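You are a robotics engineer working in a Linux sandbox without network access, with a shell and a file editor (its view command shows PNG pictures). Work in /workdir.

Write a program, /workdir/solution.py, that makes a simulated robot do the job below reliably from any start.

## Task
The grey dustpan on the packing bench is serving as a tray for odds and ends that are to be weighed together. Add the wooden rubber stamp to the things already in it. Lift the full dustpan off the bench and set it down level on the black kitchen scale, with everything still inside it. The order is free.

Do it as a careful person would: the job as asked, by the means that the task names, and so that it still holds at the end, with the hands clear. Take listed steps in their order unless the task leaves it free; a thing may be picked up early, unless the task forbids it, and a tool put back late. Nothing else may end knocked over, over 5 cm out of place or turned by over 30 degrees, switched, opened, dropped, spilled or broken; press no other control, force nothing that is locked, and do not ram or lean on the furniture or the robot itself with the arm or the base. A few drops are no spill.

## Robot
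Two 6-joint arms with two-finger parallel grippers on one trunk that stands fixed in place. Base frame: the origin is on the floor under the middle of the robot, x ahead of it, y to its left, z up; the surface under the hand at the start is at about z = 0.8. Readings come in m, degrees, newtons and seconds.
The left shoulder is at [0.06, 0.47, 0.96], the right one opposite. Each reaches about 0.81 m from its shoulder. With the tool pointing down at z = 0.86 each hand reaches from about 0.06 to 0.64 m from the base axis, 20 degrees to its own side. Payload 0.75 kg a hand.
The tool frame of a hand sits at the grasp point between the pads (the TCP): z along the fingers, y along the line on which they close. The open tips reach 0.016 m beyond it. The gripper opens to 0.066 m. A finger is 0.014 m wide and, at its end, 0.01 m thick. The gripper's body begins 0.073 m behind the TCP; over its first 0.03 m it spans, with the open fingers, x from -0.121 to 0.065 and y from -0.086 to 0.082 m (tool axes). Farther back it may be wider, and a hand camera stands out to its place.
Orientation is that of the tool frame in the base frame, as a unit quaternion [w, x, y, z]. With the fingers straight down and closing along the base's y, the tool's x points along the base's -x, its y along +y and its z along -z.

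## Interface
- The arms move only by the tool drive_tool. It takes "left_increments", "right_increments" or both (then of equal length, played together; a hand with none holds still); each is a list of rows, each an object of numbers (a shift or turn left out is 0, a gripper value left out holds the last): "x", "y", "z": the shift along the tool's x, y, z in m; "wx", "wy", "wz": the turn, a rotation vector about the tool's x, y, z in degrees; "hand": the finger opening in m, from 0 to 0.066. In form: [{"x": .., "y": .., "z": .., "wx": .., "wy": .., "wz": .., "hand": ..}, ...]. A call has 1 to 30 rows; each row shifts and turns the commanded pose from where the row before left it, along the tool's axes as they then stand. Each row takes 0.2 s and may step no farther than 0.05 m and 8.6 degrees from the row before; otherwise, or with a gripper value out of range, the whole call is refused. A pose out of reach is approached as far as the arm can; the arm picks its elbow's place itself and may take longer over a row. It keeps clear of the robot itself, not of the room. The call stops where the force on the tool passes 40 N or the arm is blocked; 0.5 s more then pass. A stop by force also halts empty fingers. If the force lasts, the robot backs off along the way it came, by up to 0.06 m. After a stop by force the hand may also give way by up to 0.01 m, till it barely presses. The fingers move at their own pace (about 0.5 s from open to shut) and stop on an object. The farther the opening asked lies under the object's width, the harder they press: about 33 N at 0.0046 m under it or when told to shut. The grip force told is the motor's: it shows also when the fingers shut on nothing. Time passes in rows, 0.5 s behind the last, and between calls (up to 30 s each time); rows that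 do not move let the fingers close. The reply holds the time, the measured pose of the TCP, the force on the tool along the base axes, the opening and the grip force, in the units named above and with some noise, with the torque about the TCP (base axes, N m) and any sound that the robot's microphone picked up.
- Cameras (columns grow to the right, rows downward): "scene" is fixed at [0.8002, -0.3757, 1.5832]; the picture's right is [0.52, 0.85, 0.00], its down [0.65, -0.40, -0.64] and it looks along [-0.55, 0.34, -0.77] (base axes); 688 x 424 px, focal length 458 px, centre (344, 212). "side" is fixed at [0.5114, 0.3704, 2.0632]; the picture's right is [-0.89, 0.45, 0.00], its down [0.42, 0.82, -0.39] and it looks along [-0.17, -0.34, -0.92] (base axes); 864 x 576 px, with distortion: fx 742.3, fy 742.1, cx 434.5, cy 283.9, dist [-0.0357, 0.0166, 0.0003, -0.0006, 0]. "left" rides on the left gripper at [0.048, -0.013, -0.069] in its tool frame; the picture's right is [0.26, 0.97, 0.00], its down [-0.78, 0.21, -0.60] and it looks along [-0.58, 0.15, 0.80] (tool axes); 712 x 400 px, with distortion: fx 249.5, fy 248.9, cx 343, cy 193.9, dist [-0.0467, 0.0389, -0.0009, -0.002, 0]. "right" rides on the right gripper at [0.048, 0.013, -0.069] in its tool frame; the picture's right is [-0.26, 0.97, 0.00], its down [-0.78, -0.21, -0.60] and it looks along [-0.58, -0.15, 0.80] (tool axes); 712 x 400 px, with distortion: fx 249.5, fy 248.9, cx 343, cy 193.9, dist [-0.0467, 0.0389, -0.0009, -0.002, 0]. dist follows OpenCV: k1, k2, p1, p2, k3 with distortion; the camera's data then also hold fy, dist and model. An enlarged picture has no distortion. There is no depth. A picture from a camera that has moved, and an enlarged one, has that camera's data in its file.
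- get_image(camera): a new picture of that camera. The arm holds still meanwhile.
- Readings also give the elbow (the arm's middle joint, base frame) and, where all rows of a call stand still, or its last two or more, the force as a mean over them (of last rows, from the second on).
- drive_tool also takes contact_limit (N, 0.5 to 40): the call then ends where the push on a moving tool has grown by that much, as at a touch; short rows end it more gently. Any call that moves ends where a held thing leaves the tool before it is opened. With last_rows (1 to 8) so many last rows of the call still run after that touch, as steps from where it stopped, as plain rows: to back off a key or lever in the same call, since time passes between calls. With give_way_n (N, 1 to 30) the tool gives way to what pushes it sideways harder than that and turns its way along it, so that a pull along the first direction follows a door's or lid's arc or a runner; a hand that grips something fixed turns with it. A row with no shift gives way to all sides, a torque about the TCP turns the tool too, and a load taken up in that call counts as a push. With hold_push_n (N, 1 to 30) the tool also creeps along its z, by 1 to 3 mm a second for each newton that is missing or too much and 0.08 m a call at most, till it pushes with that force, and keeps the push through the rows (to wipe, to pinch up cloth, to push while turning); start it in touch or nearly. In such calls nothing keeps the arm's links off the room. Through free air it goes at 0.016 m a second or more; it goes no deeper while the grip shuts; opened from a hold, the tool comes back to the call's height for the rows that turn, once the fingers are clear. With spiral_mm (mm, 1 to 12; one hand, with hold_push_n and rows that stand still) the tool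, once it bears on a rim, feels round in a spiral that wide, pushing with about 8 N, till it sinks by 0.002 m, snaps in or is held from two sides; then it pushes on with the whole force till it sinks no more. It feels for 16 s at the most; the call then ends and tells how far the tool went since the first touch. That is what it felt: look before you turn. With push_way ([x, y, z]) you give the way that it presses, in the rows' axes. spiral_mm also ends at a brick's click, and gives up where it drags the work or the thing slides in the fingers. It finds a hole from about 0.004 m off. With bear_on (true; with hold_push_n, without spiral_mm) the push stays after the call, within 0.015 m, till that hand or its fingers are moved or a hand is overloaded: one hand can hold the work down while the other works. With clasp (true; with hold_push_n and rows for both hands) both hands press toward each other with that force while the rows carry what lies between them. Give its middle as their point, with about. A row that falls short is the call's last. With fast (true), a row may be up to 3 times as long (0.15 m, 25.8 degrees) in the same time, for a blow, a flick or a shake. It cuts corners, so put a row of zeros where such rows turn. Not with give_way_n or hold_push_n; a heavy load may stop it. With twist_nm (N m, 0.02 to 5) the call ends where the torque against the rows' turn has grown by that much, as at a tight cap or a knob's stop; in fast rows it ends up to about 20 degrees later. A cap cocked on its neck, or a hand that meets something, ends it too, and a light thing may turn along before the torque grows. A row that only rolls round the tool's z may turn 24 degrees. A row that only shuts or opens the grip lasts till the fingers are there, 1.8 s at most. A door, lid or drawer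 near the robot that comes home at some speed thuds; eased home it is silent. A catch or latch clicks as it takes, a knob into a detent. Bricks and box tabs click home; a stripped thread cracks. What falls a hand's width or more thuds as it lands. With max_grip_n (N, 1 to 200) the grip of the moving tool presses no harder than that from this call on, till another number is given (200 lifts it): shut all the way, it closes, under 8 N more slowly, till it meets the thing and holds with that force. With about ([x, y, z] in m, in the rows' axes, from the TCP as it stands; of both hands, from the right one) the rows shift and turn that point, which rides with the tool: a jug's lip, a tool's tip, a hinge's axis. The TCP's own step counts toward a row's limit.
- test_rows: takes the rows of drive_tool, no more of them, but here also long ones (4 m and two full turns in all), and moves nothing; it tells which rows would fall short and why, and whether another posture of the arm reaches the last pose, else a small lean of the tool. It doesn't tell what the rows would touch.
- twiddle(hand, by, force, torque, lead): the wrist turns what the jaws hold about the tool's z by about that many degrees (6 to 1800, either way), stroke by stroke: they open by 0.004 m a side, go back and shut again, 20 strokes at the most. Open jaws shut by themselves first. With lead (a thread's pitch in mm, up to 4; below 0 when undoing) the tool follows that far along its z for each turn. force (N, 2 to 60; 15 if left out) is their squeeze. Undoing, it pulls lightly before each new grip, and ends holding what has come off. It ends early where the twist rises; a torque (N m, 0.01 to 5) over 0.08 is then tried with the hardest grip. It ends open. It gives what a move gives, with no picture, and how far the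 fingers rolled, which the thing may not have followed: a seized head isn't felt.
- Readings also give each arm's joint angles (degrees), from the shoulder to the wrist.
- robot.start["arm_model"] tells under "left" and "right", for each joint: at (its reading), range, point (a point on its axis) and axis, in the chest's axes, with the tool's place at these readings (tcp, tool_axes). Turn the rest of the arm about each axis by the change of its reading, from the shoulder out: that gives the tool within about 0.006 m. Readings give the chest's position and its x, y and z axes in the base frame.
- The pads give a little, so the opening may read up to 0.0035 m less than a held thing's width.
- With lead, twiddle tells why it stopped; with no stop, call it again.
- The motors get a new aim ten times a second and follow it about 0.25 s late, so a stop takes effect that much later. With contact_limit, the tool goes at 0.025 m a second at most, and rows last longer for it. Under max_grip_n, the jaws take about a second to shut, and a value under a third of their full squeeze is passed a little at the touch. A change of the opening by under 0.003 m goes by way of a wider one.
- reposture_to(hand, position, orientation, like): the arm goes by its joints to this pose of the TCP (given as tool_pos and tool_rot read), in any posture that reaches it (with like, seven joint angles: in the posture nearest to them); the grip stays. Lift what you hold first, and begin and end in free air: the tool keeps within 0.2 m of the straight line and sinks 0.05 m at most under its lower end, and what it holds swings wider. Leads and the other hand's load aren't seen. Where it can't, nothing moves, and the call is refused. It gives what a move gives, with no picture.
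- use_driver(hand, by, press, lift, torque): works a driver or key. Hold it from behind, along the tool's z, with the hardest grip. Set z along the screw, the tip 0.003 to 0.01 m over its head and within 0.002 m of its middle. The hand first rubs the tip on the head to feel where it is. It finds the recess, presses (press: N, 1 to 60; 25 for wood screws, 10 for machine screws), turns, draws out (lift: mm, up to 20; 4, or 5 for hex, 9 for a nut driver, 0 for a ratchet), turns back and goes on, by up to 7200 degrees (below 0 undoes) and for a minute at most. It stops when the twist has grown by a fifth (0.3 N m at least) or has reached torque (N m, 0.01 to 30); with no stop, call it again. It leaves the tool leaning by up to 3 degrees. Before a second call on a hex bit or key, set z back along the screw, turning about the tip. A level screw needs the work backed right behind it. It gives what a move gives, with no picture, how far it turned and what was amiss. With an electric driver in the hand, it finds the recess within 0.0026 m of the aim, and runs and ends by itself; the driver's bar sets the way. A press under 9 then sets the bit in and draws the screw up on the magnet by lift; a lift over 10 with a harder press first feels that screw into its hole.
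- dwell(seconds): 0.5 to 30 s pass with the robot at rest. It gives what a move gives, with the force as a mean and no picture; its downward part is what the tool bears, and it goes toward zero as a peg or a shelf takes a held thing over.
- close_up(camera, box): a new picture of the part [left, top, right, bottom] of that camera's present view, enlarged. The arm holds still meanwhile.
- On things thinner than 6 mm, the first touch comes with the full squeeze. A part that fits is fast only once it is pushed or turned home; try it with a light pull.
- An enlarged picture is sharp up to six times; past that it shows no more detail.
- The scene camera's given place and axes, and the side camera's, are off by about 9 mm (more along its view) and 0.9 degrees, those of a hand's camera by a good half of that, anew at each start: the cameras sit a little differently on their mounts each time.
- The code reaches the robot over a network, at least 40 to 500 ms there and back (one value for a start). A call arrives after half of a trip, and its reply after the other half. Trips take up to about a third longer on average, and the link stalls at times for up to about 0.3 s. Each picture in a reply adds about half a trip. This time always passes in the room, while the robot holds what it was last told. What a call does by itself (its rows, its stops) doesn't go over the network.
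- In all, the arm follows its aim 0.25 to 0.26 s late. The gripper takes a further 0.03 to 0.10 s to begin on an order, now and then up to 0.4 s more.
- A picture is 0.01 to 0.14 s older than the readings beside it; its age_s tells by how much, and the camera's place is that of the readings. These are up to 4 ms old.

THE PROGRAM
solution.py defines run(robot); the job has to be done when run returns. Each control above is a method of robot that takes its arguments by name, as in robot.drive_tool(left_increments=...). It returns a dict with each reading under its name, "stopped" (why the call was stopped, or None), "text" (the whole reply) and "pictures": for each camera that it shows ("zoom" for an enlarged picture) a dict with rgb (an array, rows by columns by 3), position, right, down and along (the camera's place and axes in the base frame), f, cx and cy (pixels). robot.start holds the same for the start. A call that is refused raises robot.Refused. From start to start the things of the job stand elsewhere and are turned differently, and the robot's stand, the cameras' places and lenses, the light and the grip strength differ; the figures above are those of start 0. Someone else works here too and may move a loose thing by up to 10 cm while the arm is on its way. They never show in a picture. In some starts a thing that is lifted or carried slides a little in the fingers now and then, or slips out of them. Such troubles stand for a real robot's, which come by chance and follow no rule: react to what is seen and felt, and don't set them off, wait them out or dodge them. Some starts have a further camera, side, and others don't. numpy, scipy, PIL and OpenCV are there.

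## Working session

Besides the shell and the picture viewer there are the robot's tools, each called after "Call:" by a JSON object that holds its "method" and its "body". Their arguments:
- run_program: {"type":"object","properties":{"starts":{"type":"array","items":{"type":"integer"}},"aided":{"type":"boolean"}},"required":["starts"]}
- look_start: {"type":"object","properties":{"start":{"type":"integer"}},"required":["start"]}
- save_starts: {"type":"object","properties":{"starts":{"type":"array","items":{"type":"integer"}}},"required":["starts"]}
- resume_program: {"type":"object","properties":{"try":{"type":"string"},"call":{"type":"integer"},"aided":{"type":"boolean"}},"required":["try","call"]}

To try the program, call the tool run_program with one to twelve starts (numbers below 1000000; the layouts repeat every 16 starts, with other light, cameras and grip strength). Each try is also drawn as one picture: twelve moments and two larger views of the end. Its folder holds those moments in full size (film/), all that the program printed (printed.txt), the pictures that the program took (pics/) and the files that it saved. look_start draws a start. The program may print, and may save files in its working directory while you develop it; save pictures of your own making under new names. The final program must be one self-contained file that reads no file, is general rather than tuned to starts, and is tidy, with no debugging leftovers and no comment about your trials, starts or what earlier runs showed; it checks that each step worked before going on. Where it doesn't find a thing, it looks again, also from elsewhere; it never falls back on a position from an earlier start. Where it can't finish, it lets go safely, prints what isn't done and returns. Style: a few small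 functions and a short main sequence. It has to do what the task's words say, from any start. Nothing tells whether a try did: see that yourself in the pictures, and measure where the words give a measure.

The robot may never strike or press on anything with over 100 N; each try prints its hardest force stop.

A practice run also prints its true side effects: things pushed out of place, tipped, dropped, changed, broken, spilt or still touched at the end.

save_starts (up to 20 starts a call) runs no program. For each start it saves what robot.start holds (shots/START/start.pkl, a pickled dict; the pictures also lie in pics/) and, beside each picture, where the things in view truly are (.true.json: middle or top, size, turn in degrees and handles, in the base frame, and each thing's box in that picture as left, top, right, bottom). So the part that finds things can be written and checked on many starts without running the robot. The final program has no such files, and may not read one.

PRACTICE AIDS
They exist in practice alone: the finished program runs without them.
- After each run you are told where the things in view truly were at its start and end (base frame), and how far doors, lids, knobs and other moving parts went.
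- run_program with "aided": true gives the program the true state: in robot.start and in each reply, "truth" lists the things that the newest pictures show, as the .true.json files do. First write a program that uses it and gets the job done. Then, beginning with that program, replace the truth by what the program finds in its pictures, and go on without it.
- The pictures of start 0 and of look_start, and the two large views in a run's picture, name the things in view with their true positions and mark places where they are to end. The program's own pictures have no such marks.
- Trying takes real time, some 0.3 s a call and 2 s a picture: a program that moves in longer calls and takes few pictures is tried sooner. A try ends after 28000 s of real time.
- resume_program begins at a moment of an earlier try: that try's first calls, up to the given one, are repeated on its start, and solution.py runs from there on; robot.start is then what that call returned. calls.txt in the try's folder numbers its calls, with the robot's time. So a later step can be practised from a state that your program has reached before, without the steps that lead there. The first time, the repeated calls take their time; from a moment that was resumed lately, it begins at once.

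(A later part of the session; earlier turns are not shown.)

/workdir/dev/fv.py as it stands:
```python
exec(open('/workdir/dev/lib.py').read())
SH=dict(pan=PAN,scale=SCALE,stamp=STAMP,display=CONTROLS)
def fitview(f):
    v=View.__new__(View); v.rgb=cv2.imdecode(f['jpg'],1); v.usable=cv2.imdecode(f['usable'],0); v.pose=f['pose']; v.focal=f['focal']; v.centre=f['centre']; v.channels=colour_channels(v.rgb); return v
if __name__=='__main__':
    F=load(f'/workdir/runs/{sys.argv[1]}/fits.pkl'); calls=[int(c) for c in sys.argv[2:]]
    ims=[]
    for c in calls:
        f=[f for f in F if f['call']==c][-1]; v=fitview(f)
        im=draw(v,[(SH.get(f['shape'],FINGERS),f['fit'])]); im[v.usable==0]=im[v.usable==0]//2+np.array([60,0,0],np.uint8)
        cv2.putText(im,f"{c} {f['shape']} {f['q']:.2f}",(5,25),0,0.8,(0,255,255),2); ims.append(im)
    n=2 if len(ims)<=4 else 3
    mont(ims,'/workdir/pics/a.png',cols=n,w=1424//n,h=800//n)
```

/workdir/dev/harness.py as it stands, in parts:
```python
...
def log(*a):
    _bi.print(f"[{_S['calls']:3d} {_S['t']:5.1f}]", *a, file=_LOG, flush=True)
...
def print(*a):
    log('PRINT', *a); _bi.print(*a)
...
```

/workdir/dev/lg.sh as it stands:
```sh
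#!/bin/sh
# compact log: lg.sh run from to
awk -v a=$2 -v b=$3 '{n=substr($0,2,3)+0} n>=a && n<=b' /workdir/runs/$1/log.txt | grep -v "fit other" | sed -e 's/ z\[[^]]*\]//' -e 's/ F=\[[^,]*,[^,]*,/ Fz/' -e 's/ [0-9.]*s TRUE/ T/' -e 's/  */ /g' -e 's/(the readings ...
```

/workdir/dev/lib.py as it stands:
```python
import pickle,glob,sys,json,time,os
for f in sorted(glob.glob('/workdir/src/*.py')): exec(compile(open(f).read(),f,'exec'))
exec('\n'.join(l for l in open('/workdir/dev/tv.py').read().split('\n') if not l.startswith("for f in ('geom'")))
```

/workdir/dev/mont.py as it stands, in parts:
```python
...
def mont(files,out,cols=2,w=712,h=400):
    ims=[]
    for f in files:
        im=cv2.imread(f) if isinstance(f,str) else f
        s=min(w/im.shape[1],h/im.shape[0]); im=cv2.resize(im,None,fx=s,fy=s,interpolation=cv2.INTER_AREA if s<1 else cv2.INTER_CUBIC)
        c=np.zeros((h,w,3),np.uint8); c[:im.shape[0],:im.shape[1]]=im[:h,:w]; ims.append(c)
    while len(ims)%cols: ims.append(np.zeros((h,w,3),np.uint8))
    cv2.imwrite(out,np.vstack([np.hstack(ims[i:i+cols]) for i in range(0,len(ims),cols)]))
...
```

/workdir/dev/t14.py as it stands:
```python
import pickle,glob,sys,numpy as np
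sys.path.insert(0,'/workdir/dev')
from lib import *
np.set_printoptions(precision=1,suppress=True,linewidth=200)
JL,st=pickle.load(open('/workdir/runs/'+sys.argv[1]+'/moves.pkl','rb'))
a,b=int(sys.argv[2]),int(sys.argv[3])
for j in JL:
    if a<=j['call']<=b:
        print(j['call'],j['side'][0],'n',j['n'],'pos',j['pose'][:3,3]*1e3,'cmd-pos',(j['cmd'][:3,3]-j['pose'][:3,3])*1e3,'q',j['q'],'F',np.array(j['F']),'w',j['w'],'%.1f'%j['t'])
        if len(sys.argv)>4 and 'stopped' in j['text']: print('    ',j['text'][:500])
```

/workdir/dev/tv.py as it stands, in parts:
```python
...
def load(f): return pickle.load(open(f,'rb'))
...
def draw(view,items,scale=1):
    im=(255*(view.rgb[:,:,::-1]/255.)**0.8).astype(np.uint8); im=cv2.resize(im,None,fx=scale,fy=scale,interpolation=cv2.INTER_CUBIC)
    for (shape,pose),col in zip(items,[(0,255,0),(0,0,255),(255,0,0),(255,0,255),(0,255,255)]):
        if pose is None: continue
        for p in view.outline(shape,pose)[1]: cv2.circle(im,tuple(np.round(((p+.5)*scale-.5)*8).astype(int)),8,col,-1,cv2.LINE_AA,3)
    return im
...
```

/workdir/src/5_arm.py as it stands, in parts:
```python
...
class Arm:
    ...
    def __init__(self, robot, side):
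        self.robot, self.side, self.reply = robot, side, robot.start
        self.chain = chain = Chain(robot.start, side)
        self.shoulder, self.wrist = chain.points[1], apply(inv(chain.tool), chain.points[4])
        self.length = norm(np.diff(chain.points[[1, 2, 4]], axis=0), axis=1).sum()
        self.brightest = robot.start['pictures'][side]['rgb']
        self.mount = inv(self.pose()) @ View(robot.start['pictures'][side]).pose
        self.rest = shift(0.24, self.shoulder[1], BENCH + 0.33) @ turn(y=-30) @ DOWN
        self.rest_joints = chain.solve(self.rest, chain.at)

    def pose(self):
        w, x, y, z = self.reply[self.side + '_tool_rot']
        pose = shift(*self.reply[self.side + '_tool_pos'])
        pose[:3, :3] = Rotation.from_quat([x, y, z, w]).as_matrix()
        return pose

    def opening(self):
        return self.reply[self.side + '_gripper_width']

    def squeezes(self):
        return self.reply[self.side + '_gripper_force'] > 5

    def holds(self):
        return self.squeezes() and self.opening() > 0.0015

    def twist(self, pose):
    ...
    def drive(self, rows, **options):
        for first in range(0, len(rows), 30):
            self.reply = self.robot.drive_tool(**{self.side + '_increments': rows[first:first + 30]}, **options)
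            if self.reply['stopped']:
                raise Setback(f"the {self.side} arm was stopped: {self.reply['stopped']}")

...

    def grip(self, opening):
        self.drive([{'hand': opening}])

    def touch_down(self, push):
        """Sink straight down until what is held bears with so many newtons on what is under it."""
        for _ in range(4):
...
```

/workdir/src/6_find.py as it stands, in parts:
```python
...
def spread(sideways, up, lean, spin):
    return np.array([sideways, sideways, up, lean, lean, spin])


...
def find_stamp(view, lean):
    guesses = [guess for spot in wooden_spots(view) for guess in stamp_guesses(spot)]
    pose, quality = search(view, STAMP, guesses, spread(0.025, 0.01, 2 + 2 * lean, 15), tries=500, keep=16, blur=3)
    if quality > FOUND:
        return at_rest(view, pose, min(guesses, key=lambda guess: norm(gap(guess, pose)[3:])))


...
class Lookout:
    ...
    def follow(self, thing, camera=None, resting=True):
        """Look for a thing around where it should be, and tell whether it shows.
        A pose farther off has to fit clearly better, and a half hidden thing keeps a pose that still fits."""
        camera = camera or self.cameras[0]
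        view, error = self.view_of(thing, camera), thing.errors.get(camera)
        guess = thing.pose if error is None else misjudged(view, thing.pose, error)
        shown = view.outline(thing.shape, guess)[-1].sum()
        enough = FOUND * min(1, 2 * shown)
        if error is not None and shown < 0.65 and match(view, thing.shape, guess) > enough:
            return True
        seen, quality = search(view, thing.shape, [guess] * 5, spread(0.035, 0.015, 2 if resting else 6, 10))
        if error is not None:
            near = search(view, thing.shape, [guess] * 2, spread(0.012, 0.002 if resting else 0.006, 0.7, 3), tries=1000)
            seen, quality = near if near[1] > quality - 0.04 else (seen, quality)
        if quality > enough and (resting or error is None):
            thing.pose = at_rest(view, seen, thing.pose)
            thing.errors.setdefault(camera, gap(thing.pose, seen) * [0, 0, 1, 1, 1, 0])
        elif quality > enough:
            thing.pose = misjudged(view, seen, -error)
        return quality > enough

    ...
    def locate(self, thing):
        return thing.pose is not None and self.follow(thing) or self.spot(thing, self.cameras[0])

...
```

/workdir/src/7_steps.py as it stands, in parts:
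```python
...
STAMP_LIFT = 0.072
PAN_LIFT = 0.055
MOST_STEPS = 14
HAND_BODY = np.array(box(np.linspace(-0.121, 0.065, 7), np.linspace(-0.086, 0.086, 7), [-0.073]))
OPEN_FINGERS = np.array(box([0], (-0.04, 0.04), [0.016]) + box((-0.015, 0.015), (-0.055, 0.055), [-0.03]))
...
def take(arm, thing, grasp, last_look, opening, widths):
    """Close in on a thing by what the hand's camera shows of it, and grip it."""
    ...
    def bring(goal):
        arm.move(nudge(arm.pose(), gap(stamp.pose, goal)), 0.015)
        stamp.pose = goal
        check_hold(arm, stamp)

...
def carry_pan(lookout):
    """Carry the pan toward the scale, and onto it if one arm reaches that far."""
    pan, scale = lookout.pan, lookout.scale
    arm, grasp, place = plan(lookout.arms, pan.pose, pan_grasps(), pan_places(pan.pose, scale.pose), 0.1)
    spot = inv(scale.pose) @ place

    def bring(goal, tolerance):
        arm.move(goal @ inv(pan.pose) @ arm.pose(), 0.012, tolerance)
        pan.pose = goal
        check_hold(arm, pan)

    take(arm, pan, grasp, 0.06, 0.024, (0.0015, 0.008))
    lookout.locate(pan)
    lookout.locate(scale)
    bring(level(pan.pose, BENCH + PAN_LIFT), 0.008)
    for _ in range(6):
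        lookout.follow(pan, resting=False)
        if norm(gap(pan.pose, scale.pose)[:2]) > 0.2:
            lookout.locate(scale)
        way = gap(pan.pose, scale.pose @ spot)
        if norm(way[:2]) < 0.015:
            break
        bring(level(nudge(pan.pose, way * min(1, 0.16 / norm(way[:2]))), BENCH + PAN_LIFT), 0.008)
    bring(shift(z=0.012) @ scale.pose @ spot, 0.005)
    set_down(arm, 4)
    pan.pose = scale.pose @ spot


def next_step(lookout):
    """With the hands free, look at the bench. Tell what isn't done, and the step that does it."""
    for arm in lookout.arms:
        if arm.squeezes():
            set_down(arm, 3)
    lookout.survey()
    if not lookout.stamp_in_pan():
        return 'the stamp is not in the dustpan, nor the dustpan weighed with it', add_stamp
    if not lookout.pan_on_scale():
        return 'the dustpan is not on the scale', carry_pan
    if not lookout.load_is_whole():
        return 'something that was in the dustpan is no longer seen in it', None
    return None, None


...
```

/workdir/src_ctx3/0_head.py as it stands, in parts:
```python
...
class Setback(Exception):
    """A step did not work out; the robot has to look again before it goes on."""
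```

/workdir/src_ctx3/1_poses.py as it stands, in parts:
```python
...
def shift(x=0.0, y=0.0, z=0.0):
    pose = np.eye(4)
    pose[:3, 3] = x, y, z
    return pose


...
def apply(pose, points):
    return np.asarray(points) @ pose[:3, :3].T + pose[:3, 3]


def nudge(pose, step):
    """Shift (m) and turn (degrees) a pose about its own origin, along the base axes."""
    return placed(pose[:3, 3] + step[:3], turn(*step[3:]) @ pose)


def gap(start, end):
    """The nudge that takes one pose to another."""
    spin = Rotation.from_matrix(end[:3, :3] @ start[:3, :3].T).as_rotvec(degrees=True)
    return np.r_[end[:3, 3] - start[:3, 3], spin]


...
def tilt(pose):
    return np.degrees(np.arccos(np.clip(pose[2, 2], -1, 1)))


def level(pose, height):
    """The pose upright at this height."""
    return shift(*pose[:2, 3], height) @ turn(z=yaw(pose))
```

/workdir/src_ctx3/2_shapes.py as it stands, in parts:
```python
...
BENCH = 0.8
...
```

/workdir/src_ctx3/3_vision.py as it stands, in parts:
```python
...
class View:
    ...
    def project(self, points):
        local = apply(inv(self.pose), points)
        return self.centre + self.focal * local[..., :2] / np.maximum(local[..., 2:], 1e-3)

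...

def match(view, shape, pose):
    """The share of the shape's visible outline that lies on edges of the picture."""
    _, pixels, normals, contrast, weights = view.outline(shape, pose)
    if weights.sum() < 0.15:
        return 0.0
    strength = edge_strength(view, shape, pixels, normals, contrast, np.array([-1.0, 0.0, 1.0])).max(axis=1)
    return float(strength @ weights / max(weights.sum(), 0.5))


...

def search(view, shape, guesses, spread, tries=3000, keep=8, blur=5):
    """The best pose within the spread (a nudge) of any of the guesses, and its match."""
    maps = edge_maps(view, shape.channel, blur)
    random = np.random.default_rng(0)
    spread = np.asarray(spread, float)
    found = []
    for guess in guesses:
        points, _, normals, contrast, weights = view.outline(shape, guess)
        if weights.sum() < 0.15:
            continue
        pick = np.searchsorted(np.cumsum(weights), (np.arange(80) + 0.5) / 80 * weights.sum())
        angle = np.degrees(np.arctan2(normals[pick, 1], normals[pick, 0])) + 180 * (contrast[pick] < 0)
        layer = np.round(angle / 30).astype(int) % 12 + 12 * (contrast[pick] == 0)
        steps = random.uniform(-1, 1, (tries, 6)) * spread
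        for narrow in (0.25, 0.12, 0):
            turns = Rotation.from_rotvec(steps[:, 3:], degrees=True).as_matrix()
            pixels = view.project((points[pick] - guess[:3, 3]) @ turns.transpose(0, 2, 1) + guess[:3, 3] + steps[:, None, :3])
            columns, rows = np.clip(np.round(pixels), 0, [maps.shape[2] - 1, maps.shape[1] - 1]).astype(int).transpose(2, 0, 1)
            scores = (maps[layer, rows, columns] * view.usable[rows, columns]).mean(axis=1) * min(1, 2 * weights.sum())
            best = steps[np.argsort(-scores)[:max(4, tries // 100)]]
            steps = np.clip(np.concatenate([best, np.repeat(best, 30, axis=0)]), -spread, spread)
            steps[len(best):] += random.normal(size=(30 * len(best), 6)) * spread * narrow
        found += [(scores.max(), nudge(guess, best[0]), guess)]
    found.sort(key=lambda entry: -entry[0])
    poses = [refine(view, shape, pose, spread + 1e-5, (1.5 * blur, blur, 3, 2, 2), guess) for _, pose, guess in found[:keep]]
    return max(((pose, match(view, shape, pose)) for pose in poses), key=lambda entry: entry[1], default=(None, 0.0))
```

```bash
cd /workdir && dev/lg.sh 015_start25 128 146 170 | grep -v "fit scale"; dev/lg.sh 015_start112 78 90 170;  python3 dev/t14.py 015_start112 83 90; grep "fit pan s" runs/015_start25/log.txt | awk '{print $1,$2}' | tr '\n' ' ' | cut -c1-10; dev/lg.sh 015_start25 40 70 170 | grep -v "fit scale\|fit stamp" | tail -14
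```

```text
[128 272.4] fit pan scene q=0.70 (393 -2 798 | -0.3 0.7 -0.7) d[2 2 0 0 0 0] T top[0.423, -0.003, 0.805] yaw 0.0 tilt 0 h[0.266, -0.004, 0.849]
[128 272.4] fit pan scene q=0.71 (392 -2 798 | -0.3 0.7 -0.8) d[2 2 0 0 0 0] T top[0.423, -0.003, 0.805] yaw 0.0 tilt 0 h[0.266, -0.004, 0.849]
[131 278.8] right move (343 -51 877 | 11.9 -10.5 92.5) n=2 miss=[-1.5 -1.5 -1.8 -0.7 0.5 -0.7] w=0.0028 g=33.3 Fz -13.0]
[132 278.8] fit pan scene q=0.71 (395 -1 858 | 1.8 1.4 -2.1) d[ 3 1 5 2 1 -1] T top[0.422, -0.005, 0.859] yaw -1.0 tilt 2 h[0.266, -0.005, 0.905]
[132 278.8] fit pan scene q=0.68 (395 -3 856 | 1.0 1.0 -1.7) d[ 2 -1 3 1 0 -1] T top[0.422, -0.005, 0.859] yaw -1.0 tilt 2 h[0.266, -0.005, 0.905]
[135 286.1] right move (338 -212 873 | 10.5 -8.6 92.0) n=2 miss=[ 1.4 -1.8 1. 0. -0.2 -0.3] w=0.0027 g=32.9 Fz -7.5]
[136 286.1] fit pan scene q=0.68 (395 -165 853 | -3.5 -0.1 -2.2) d[ 3 -2 0 -3 -1 -1] T top[0.421, -0.171, 0.85] yaw -1.0 tilt 3 h[0.265, -0.166, 0.893]
[136 286.1] fit pan scene q=0.68 (394 -164 853 | -1.4 0.6 -3.1) d[ 3 -1 0 -1 0 -1] T top[0.421, -0.171, 0.85] yaw -1.0 tilt 3 h[0.265, -0.166, 0.893]
[137 289.7] right move (336 -309 873 | 11.5 -9.5 93.2) n=1 miss=[ 0.1 2.8 0.8 0.7 -0.1 0. ] w=0.0027 g=33.1 Fz -8.7]
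[138 289.7] fit pan scene q=0.73 (386 -258 850 | -2.0 0.7 -1.4) d[-3 -1 -3 -2 0 0] T top[0.417, -0.264, 0.85] yaw 1.0 tilt 2 h[0.26, -0.264, 0.892]
[138 289.7] fit pan scene q=0.71 (388 -255 853 | -1.5 0.7 -1.5) d[-1 2 1 -1 0 0] T top[0.417, -0.264, 0.85] yaw 1.0 tilt 2 h[0.26, -0.264, 0.892]
[140 293.4] right move (336 -309 853 | 12.9 -11.0 92.9) n=2 miss=[ 0.9 1.1 0.7 0.8 -0.4 0.2] w=0.0028 g=32.9 Fz 5.8]
[142 297.6] after touch TRUE top[0.42, -0.265, 0.83] yaw 0.0 tilt 1 h[0.263, -0.266, 0.872]
[142 297.6] right touch moved=[-0.3 -0.5 -1.7 -0.2 0.2 -0.3] w=0.0028 g=32.6 Fz 14.3] 
[143 298.9] right grip 0.027800000000000002 moved=[ 1.2 0.2 -0.5 0.3 -0.3 0.3] w=0.0280 g=0.1 Fz 7.0]
[146 306.2] right move (240 -470 1130 | 0.0 -30.0 0.0) n=1 miss=[-1.3 0.1 1.6 0.3 -0.9 -0.2] w=0.0280 g=0.0 Fz -8.1]
[ 80 196.6] right move (290 -71 941 | 11.7 -11.8 89.0) n=1 miss=[ 1.6 2.2 5.9 0.3 -0.3 0.2] w=0.0660 g=0.1 Fz 5.6]
[ 81 196.6] fit pan right q=0.70 (387 -0 795 | -1.3 -2.9 1.8) d[16 1 -5 -1 -3 2] T top[0.381, -0.001, 0.805] yaw 0.0 tilt 0 h[0.224, -0.001, 0.849]
[ 82 202.1] right move (303 -62 899 | 8.7 -12.9 91.7) n=1 miss=[-0. -0.2 -2.2 -0.4 0.5 -0.2] w=0.0660 g=0.1 Fz 3.4]
[ 83 202.1] fit pan right q=0.70 (384 3 794 | -0.7 -3.4 1.5) d[-4 3 0 1 0 0] T top[0.381, -0.001, 0.805] yaw 0.0 tilt 0 h[0.224, -0.001, 0.849]
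[ 90 213.2] STOPPED stopped in row 1 (right hand): the force on the tool passed its limit at 44 N 
[ 90 213.2] PRINT Looking again, since the right arm was stopped: stopped in row 1 (right hand): the force on the tool passed its limit at 44 N 
84 r n 3 pos [302.2 -50.3 880.5] cmd-pos [ -5.5  -2.5 -13.1] q [ 57.9  22.1  96.4   7.   46.4 -38.6] F [ 1.1  1.3 12.9] w 0.0659 206.8
85 r n 1 pos [302.3 -50.1 880.4] cmd-pos [ -8.4  -6.8 -20.4] q [ 57.9  22.1  96.4   7.   46.2 -38.5] F [ 6.9  7.7 19.1] w 0.066 207.8
86 r n 1 pos [301.  -50.4 880.6] cmd-pos [-10.2 -10.9 -27.8] q [ 58.2  22.1  96.4   6.6  46.6 -38.3] F [-0.9 -2.7 19.1] w 0.066 208.9
87 r n 1 pos [300.2 -50.5 880.7] cmd-pos [-11.3 -15.1 -35.3] q [ 58.2  22.1  96.4   6.7  46.9 -38.5] F [ 0.6  2.1 24.8] w 0.066 209.9
88 r n 1 pos [300.  -50.6 880.8] cmd-pos [-12.4 -19.3 -42.8] q [ 58.1  22.   96.4   7.   46.9 -38.5] F [ 3.6  7.7 32.5] w 0.066 211.0
89 r n 1 pos [300.  -50.7 880.9] cmd-pos [-13.7 -23.5 -50.4] q [ 58.   22.   96.4   7.3  46.9 -38.8] F [-1.   1.4 35.5] w 0.0659 212.0
90 r n 1 pos [299.9 -50.4 880.8] cmd-pos [-14.9 -28.2 -57.7] q [ 58.   22.   96.4   7.5  46.8 -38.9] F [4.4 6.7 2.3] w 0.066 213.2
[ 3 [ 3 [ 
[ 53 127.0] left move (369 191 882 | -12.9 -12.6 -88.0) n=2 miss=[ 0.6 -0.7 0. -0.2 -0.3 0.1] w=0.0657 g=0.1 Fz 6.1]
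[ 54 127.0] fit pan left q=0.65 (450 134 800 | -1.3 0.4 0.4) d[-1 -2 1 0 0 -1] T top[0.45, 0.137, 0.805] yaw 0.0 tilt 0 h[0.293, 0.137, 0.849]
[ 55 131.6] left grip 0.024 moved=[-1.3 0.7 -2.3 0.2 0.5 0.1] w=0.0238 g=0.1 Fz 2.1]
[ 56 133.5] left move (369 174 825 | -13.0 -12.5 -88.8) n=1 miss=[-0.8 0.7 0.9 0.1 0.1 0.1] w=0.0238 g=0.0 Fz 5.2]
[ 57 134.5] left grip 0 moved=[-0.1 -0.3 -0.4 -0.1 -0.1 -0.5] w=0.0027 g=33.1 Fz 5.8]
[ 58 134.5] fit pan scene q=0.73 (421 138 796 | -0.1 2.1 -1.6) d[-2 -1 -2 0 1 0] T top[0.45, 0.137, 0.805] yaw 0.0 tilt 0 h[0.294, 0.137, 0.849]
[ 58 134.5] fit pan scene q=0.71 (423 139 797 | -0.4 1.0 -1.3) d[ 0 0 -1 0 0 0] T top[0.45, 0.137, 0.805] yaw 0.0 tilt 0 h[0.294, 0.137, 0.849]
[ 61 142.2] left move (368 174 880 | -13.0 -12.5 -89.2) n=2 miss=[-1.6 1.3 -3.8 0.8 0.6 0.4] w=0.0026 g=33.6 Fz -14.4]
[ 62 142.2] fit pan scene q=0.75 (417 143 810 | 1.4 6.4 -2.2) d[ -6 4 -42 2 6 -1] T top[0.445, 0.141, 0.816] yaw 0.0 tilt 5 h[0.292, 0.141, 0.872]
[ 62 142.2] fit pan scene q=0.62 (439 149 839 | -0.2 1.0 -1.1) d[ 16 11 -13 0 0 0] T top[0.445, 0.141, 0.816] yaw 0.0 tilt 5 h[0.292, 0.141, 0.872]
[ 65 150.8] left move (339 35 913 | -9.8 -17.2 -88.8) n=2 miss=[ 0.4 -0.4 2.4 0.3 -0.6 -0.1] w=0.0025 g=33.0 Fz -1.5]
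[ 66 150.8] fit pan scene q=0.46 (418 -9 856 | 6.3 -2.1 12.0) d[ 22 -11 3 7 -3 14] T top[0.424, 0.02, 0.848] yaw 2.0 tilt 21 h[0.268, -0.001, 0.889]
[ 66 150.8] fit pan scene q=0.32 (384 4 860 | -0.9 0.8 -2.0) d[-12 3 8 -1 0 0] T top[0.424, 0.02, 0.848] yaw 2.0 tilt 21 h[0.268, -0.001, 0.889]
[ 69 157.5] left move (341 35 872 | -9.2 -17.5 -89.1) n=2 miss=[ 0.4 -1.3 0.1 -0.3 -0. -0.2] w=0.0022 g=32.7 Fz 4.9]
```

View /workdir/runs/015_start25/film.png

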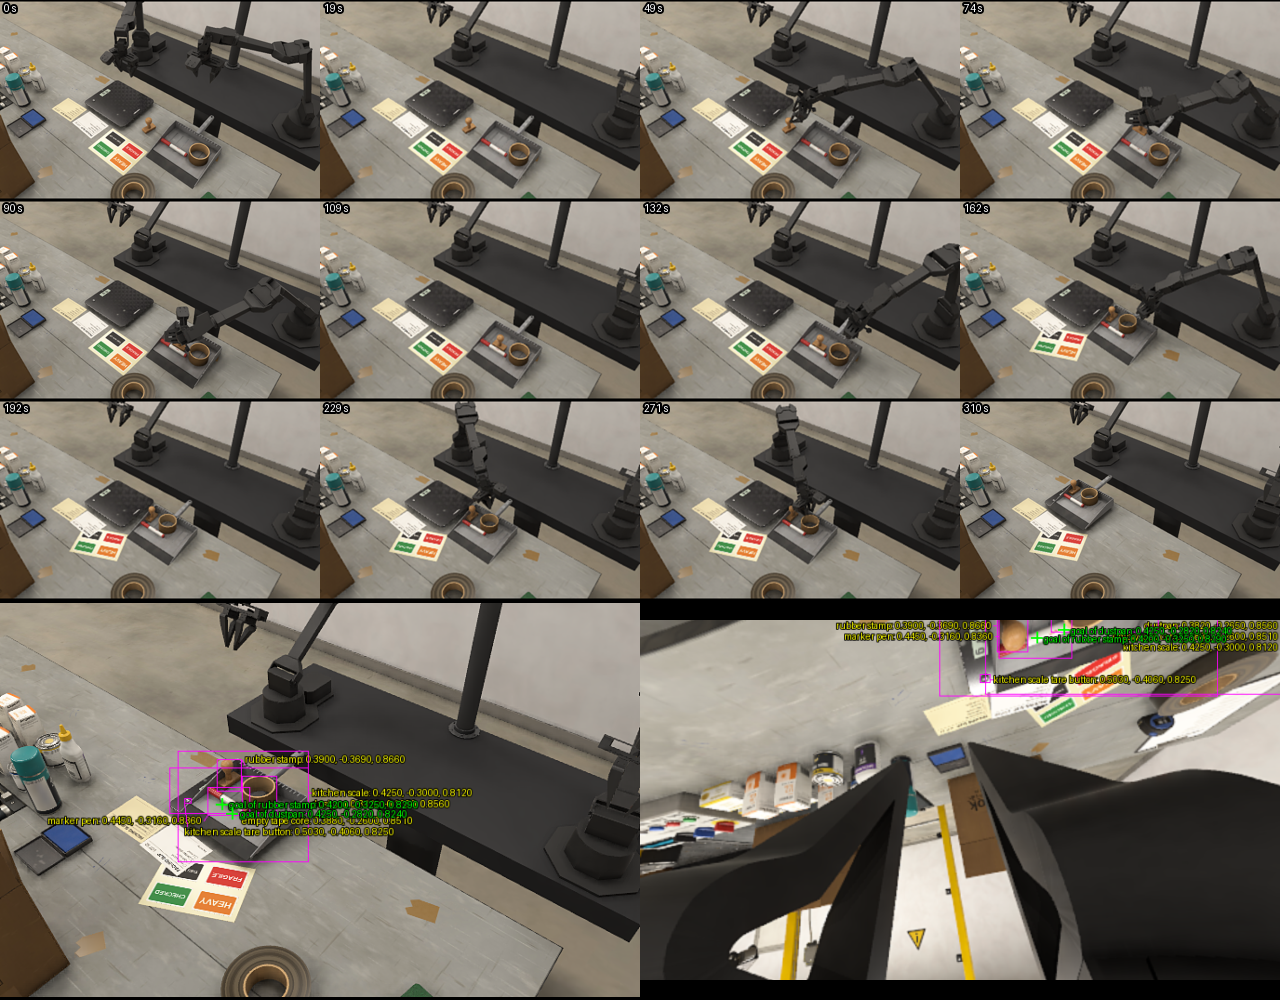

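```bash
cd /workdir
cat > dev/t18.py <<'E'
exec(open('/workdir/dev/fv.py').read().split("if __name__")[0])
def feats(v,pose):
    m=np.zeros(v.usable.shape,np.uint8)
    for part in STAMP.parts[:5]:
        cv2.fillConvexPoly(m,cv2.convexHull(np.clip(v.project(apply(pose,part.corners)),-2e3,2e3).astype(np.int32)),1)
    px=v.focal[0]/norm(pose[:3,3]-v.pose[:3,3])
    k=lambda r: cv2.getStructuringElement(cv2.MORPH_ELLIPSE,(2*int(max(1,r*px))+1,)*2)
    ring=(cv2.dilate(m,k(0.008))-cv2.dilate(m,k(0.002)))*v.usable>0; inner=cv2.erode(m,k(0.002))*v.usable>0
    w=v.channels['wood']>1
    return w[inner].mean() if inner.any() else 0, w[ring].mean() if ring.any() else 1
rows=[]
for d in sorted(glob.glob('/workdir/runs/01[345]*')):
    for f in load(d+'/fits.pkl'):
        if f['shape']!='stamp' or f['fit'] is None or f['q']<0.45: continue
        T=[t for t in f['truth'] if t['name']=='rubber stamp']
        if not T: ok=None
        else: ok=norm(np.array(T[0]['handles'][0])-f['fit'][:3,3])<0.075
        v=fitview(f); rows.append((ok,f['tag'] in('left','right'),f['q'],*feats(v,f['fit']),d.split('/')[-1],f['call'],f['tag']))
pickle.dump(rows,open('/workdir/dev/stamprows.pkl','wb'))
for ok in (True,None,False):
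  for hand in (False,True):
    R=[r for r in rows if r[0]==ok and r[1]==hand]
    if not R: continue
    A=np.array([r[2:5] for r in R]); print(ok,'hand' if hand else 'fixed',len(R),'pct 0/5/50/95/100 q',np.percentile(A[:,0],[0,5,50,95,100]).round(2),'fill',np.percentile(A[:,1],[0,5,50,95,100]).round(2),'ring',np.percentile(A[:,2],[0,5,50,95,100]).round(2))
    if not ok:
        seen=set()
        for r in sorted(R,key=lambda r:-r[2]):
            key=(round(r[2],1),round(r[3],1),round(r[4],1))
            if key not in seen and r[2]>0.48: seen.add(key); print('    %.2f fill %.2f ring %.2f'%r[2:5],*r[5:])
E
OMP_NUM_THREADS=1 python3 dev/t18.py
```

```text
True fixed 350 pct 0/5/50/95/100 q [0.46 0.52 0.68 0.74 0.75] fill [0.56 0.77 0.99 1.   1.  ] ring [0.   0.   0.09 0.28 0.35]
True hand 96 pct 0/5/50/95/100 q [0.56 0.61 0.66 0.7  0.72] fill [0.93 0.96 1.   1.   1.  ] ring [0.   0.   0.   0.09 0.13]
False fixed 16 pct 0/5/50/95/100 q [0.45 0.45 0.62 0.68 0.7 ] fill [0.78 0.78 0.8  1.   1.  ] ring [0.07 0.11 0.3  0.34 0.34]
    0.70 fill 0.86 ring 0.07 015_start113 8 scene
    0.68 fill 1.00 ring 0.17 013_start15 220 scene
    0.66 fill 1.00 ring 0.12 015_start25 149 scene
    0.63 fill 0.78 ring 0.33 014_start103 116 scene
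    0.59 fill 0.95 ring 0.27 013_start15 179 scene
    0.56 fill 0.95 ring 0.26 013_start15 106 scene
False hand 23 pct 0/5/50/95/100 q [0.45 0.46 0.49 0.62 0.62] fill [0.63 0.63 0.87 0.99 0.99] ring [0.04 0.05 0.27 0.4  0.48]
    0.62 fill 0.82 ring 0.05 015_start114 305 right
    0.56 fill 0.99 ring 0.09 015_start114 236 right
    0.55 fill 0.69 ring 0.27 015_start114 204 right
    0.54 fill 0.95 ring 0.48 015_start114 142 right
    0.52 fill 0.67 ring 0.26 015_start114 180 right
    0.51 fill 0.88 ring 0.30 015_start114 416 left
    0.50 fill 0.88 ring 0.36 015_start114 326 left
    0.49 fill 0.95 ring 0.23 015_start114 367 left
    0.49 fill 0.64 ring 0.27 015_start114 330 right
    0.49 fill 0.98 ring 0.33 015_start114 334 left
```

```bash
cd /workdir && cat > dev/t19.py <<'E'
exec(open('/workdir/dev/fv.py').read().split("if __name__")[0])
ims=[]
for a in sys.argv[1:]:
    r,c=a.split(':'); F=[f for f in load(f'/workdir/runs/{r}/fits.pkl') if f['call']==int(c) and f['shape']=='stamp']; f=max(F,key=lambda f:f['q']); v=fitview(f)
    im=draw(v,[(STAMP,f['fit'])]); cx,cy=v.project(f['fit'][:3,3]).astype(int); R=int(v.focal[0]*0.1/norm(f['fit'][:3,3]-v.pose[:3,3]))
    im=cv2.copyMakeBorder(im,R,R,R,R,0)[max(cy,0):cy+2*R,max(cx,0):cx+2*R]; im=cv2.resize(im,(300,300))
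    cv2.putText(im,f"{a[4:]} {f['q']:.2f}",(5,20),0,0.6,(0,255,255),2); ims.append(im)
mont(ims,'/workdir/pics/a.png',cols=4,w=300,h=300)
E
python3 dev/t19.py 015_start113:8 013_start15:220 015_start25:149 013_start15:179 015_start114:305 015_start114:236 015_start114:204 015_start114:142; dev/lg.sh 015_start113 7 18 150
```

```text
[ 7 6.8] load [10. 38. 0. 0. 0. 0. 0. 0. 0. 0. 0. 0.]
[ 8 6.8] fit stamp scene q=0.70 (619 -60 859 | 9.2 13.0 90.1) T yaw 12.0 tilt 0 h[0.459, -0.114, 0.861]
[ 9 6.8] fit stamp scene q=0.39 (610 -56 869 | -2.6 2.7 90.8) d[-10 4 8 -3 0 0] T yaw 12.0 tilt 0 h[0.459, -0.114, 0.861]
[ 9 6.8] fit stamp scene q=0.69 (443 -134 853 | 3.4 -1.4 12.7) T yaw 12.0 tilt 0 h[0.459, -0.114, 0.861]
[ 10 6.8] fit stamp scene q=0.71 (442 -133 850 | 2.0 -1.1 11.9) d[ -4 -3 -11 2 -1 -1] T yaw 12.0 tilt 0 h[0.459, -0.114, 0.861]
[ 11 6.8] plan right tool (447 -128 861 | -0.0 -40.0 -0.0) -> (374 102 865 | 26.1 -34.0 71.7) place (374 102 865 | 0.0 0.0 86.9) 0.8s
[ 12 48.0] right grip 0.066 moved=[-2. -0.8 -0.7 0.3 0.1 -0.2] w=0.0659 g=0.0 Fz 0.5]
[ 15 55.9] right move (389 -128 930 | -0.0 -40.0 -0.0) n=1 miss=[-3.1 1.1 1.1 -0.1 -0.1 0.3] w=0.0659 g=0.2 Fz 0.7]
[ 16 55.9] fit stamp right q=0.66 (463 -95 863 | 2.8 -0.0 12.4) d[16 32 2 3 0 0] T yaw 12.0 tilt 0 h[0.459, -0.114, 0.861]
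[ 17 61.1] right move (428 -98 905 | 2.8 -39.7 -0.5) n=1 miss=[ 0.7 2.3 -1.1 -0.1 -0.2 0.2] w=0.0659 g=0.0 Fz 1.4]
[ 18 61.1] fit stamp right q=0.68 (462 -98 860 | 3.5 -0.7 11.9) d[-2 -3 -3 1 -1 0] T yaw 12.0 tilt 0 h[0.459, -0.114, 0.861]
```

View /workdir/pics/a.png

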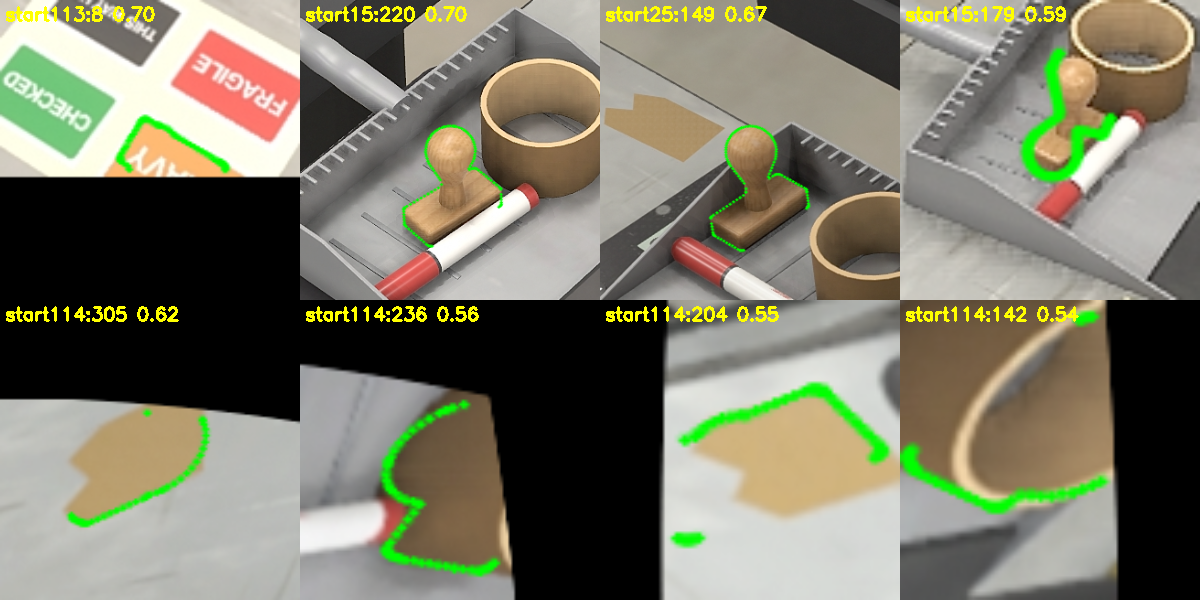

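```bash
cd /workdir && python3 - <<'E'
p='src/3_vision.py'; s=open(p).read()
s=s.replace('''def match(view, shape, pose):
    """The share of the shape's visible outline that lies on edges of the picture."""''','''def match(view, shape, pose, least=0.5):
    """The share of the shape's outline that lies on edges of the picture: of what is in view, but of so much at least."""''')
s=s.replace("max(weights.sum(), 0.5))","max(weights.sum(), least))")
s=s.replace("keep=8, blur=5):","keep=8, blur=5, least=0.5):").replace("* min(1, 2 * weights.sum())","* min(1, weights.sum() / least)")
s=s.replace("match(view, shape, pose)) for pose in poses)","match(view, shape, pose, least)) for pose in poses)")
open(p,'w').write(s)

p='src/5_arm.py'; s=open(p).read()
s=s.replace('''    def squeezes(self):
        return self.reply[self.side + '_gripper_force'] > 5

    def holds(self):
        return self.squeezes() and self.opening() > 0.0015
''','''    def holds(self):
        return self.shut and self.opening() > 0.0015
''')
s=s.replace("self.robot, self.side, self.reply = robot, side, robot.start\n","self.robot, self.side, self.reply, self.shut = robot, side, robot.start, False\n")
s=s.replace('''    def grip(self, opening):
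        self.drive([{'hand': opening}])
''','''    def grip(self, opening):
        self.shut = self.shut or opening == 0
        self.drive([{'hand': opening}])
        self.shut = opening == 0
''')
open(p,'w').write(s)

p='src/6_find.py'; s=open(p).read()
s=s.replace("tries=500, keep=16, blur=3)","tries=500, keep=16, blur=3, least=1)")
s=s.replace('''        seen, quality = search(view, thing.shape, [guess] * 5, spread(0.035, 0.015, 2 if resting else 6, 10))
''','''        guesses = [guess if resting else shift(z=-drop) @ guess for drop in (0, 0, 0, 0.02, 0.04)]
        seen, quality = search(view, thing.shape, guesses, spread(0.035, 0.015, 2 if resting else 6, 10))
''')
open(p,'w').write(s)

p='src/7_steps.py'; s=open(p).read()
s=s.replace("arm.squeezes()","arm.shut")
a=s.index("    take(arm, pan, grasp, 0.06"); b=s.index("    bring(shift(z=0.012) @ scale.pose")
s=s[:a]+'''    take(arm, pan, grasp, 0.08, 0.024, (0.0015, 0.008))
    lookout.locate(pan)
    way = np.zeros(6)
    for _ in range(20):
        bring(level(nudge(pan.pose, way), BENCH + PAN_LIFT), 0.008)
        lookout.follow(pan, resting=False)
        if pan.pose[2, 3] < BENCH + PAN_LIFT - 0.02 or tilt(pan.pose) > 7:
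            raise Setback('the dustpan slid in the fingers')
        if norm(gap(pan.pose, scale.pose)[:2]) > 0.2:
            lookout.locate(scale)
        way = gap(pan.pose, scale.pose @ spot)
        if norm(way[:2]) < 0.015:
            break
        way *= min(1, PAN_STRIDE / norm(way[:2]))
'''+s[b:]
s=s.replace("PAN_LIFT = 0.055\n","PAN_LIFT = 0.055\nPAN_STRIDE = 0.045  # from one look to the next, so that a pan that has slid is not dragged far\n")
open(p,'w').write(s)
E
./build.sh dev
cat > dev/sm.py <<'E'
import re,sys,glob,numpy as np
for d in sorted(glob.glob('/workdir/runs/'+sys.argv[1]+'*')):
    L=open(d+'/log.txt').read().split('\n'); q={}
    for l in L:
        m=re.search(r'fit (\w+) (\w+) q=([\d.]+)',l)
        if m: q.setdefault(m[1]+('H' if m[2] in('left','right') else ''),[]).append(float(m[3]))
    plans=''.join(re.search(r'plan (\w)',l)[1].upper() for l in L if ' plan ' in l)
    tl=[int(m[1]) for l in L if 'fit pan s' in l for m in [re.search(r'tilt (\d+)',l)] if m]
    miss=[(l[1:4].strip(),round(max(abs(float(x)) for x in re.search(r'miss=\[([^\]]*)',l)[1].split()[:3]))) for l in L if 'miss=' in l]
    its=[l[1:4].strip() for l in L if re.search(r' n=[5-7] ',l)]
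    moved=[]; last={}
    for l in L:
        if ' grip 0 ' in l or ' touch ' in l: last={k:v for k,v in last.items() if k=='scale'}; held=' grip 0 ' in l; last['held']=held
        if re.search(r' grip 0\.0',l): last['held']=False
        m=re.search(r'fit (\w+) .* TRUE.*? [hc]\[([^\]]*)\]',l)
        if m and (m[1]=='scale' or not last.get('held')):
            p=np.array(eval(m[2]))
            if m[1] in last and np.linalg.norm(p-last[m[1]])>0.008: moved.append(f'{m[1]}@{l[1:4].strip()}:{np.round((p-last[m[1]])*1e3).astype(int)}')
            last[m[1]]=p
    print(d[-14:].split('/')[-1],L[-2][:11],plans,' '.join(f'{k}{min(v):.2f}' for k,v in q.items() if k!='otherH' or min(v)<0.7),'side' if any(' side q' in l for l in L) else '','tilt',max(tl or [0]),*[m for m in miss if m[1]>8],*(['its']+its if its else []),*(['MOVED']+moved if moved else []))
    if len(sys.argv)>2 and sys.argv[2]=='q': continue
    for l in L:
        if ('PRINT' in l and 'Done:' not in l) or 'Error' in l: print('    ',re.sub(r'\(the readings.*|; the commanded.*|Looking again, since|arm was stopped: stopped','',l)[:140])
    if len(sys.argv)>2: print('    ',*[re.sub(r'\s+',' ',l[l.index('load')+4:]).replace('.','') for l in L if 'load' in l])
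E
python3 dev/sm.py 01[345] q | grep "MOVED\|its" | cut -c1-220
```

```text
1012 solution.py
013_start15 [221 454.7] LRRRRR pan0.21 scale0.71 stamp0.24 stampH0.65 panH0.61  tilt 1 its 130 162
013_start25 [349 673.5] LRRRRRRRRR pan0.59 scale0.68 stamp0.30 stampH0.61 panH0.57  tilt 4 its 55 218 284 321
013_start32 [128 277.6] LLR pan0.33 scale0.49 stamp0.40 stampH0.65 panH0.59 side tilt 3 its 102
013_start39 [ 91 170.6] LR pan0.71 scale0.33 stamp0.30 stampH0.66 panH0.62  tilt 1 its 30
013_start46 [ 84 147.8] LR pan0.66 scale0.49 stamp0.24 stampH0.66 panH0.61  tilt 1 its 30
013_start5 [148 258.0] LLRR pan0.66 scale0.70 stamp0.30 stampH0.66 panH0.61  tilt 4 its 21 124
014_start15 [125 251.7] LLR pan0.66 scale0.69 stamp0.42 stampH0.65 panH0.61  tilt 2 its 21 65
014_start25 [248 509.3] LLLLRRR pan0.37 scale0.61 stamp0.19 stampH0.60 panH0.61  tilt 5 its 191
015_start109 [114 218.7] RLR pan0.69 scale0.83 stamp0.40 stampH0.67 panH0.62  tilt 5 its 35
015_start25 [150 306.2] LLRR pan0.32 scale0.81 stamp0.17 stampH0.61 panH0.65  tilt 21 its 126
```

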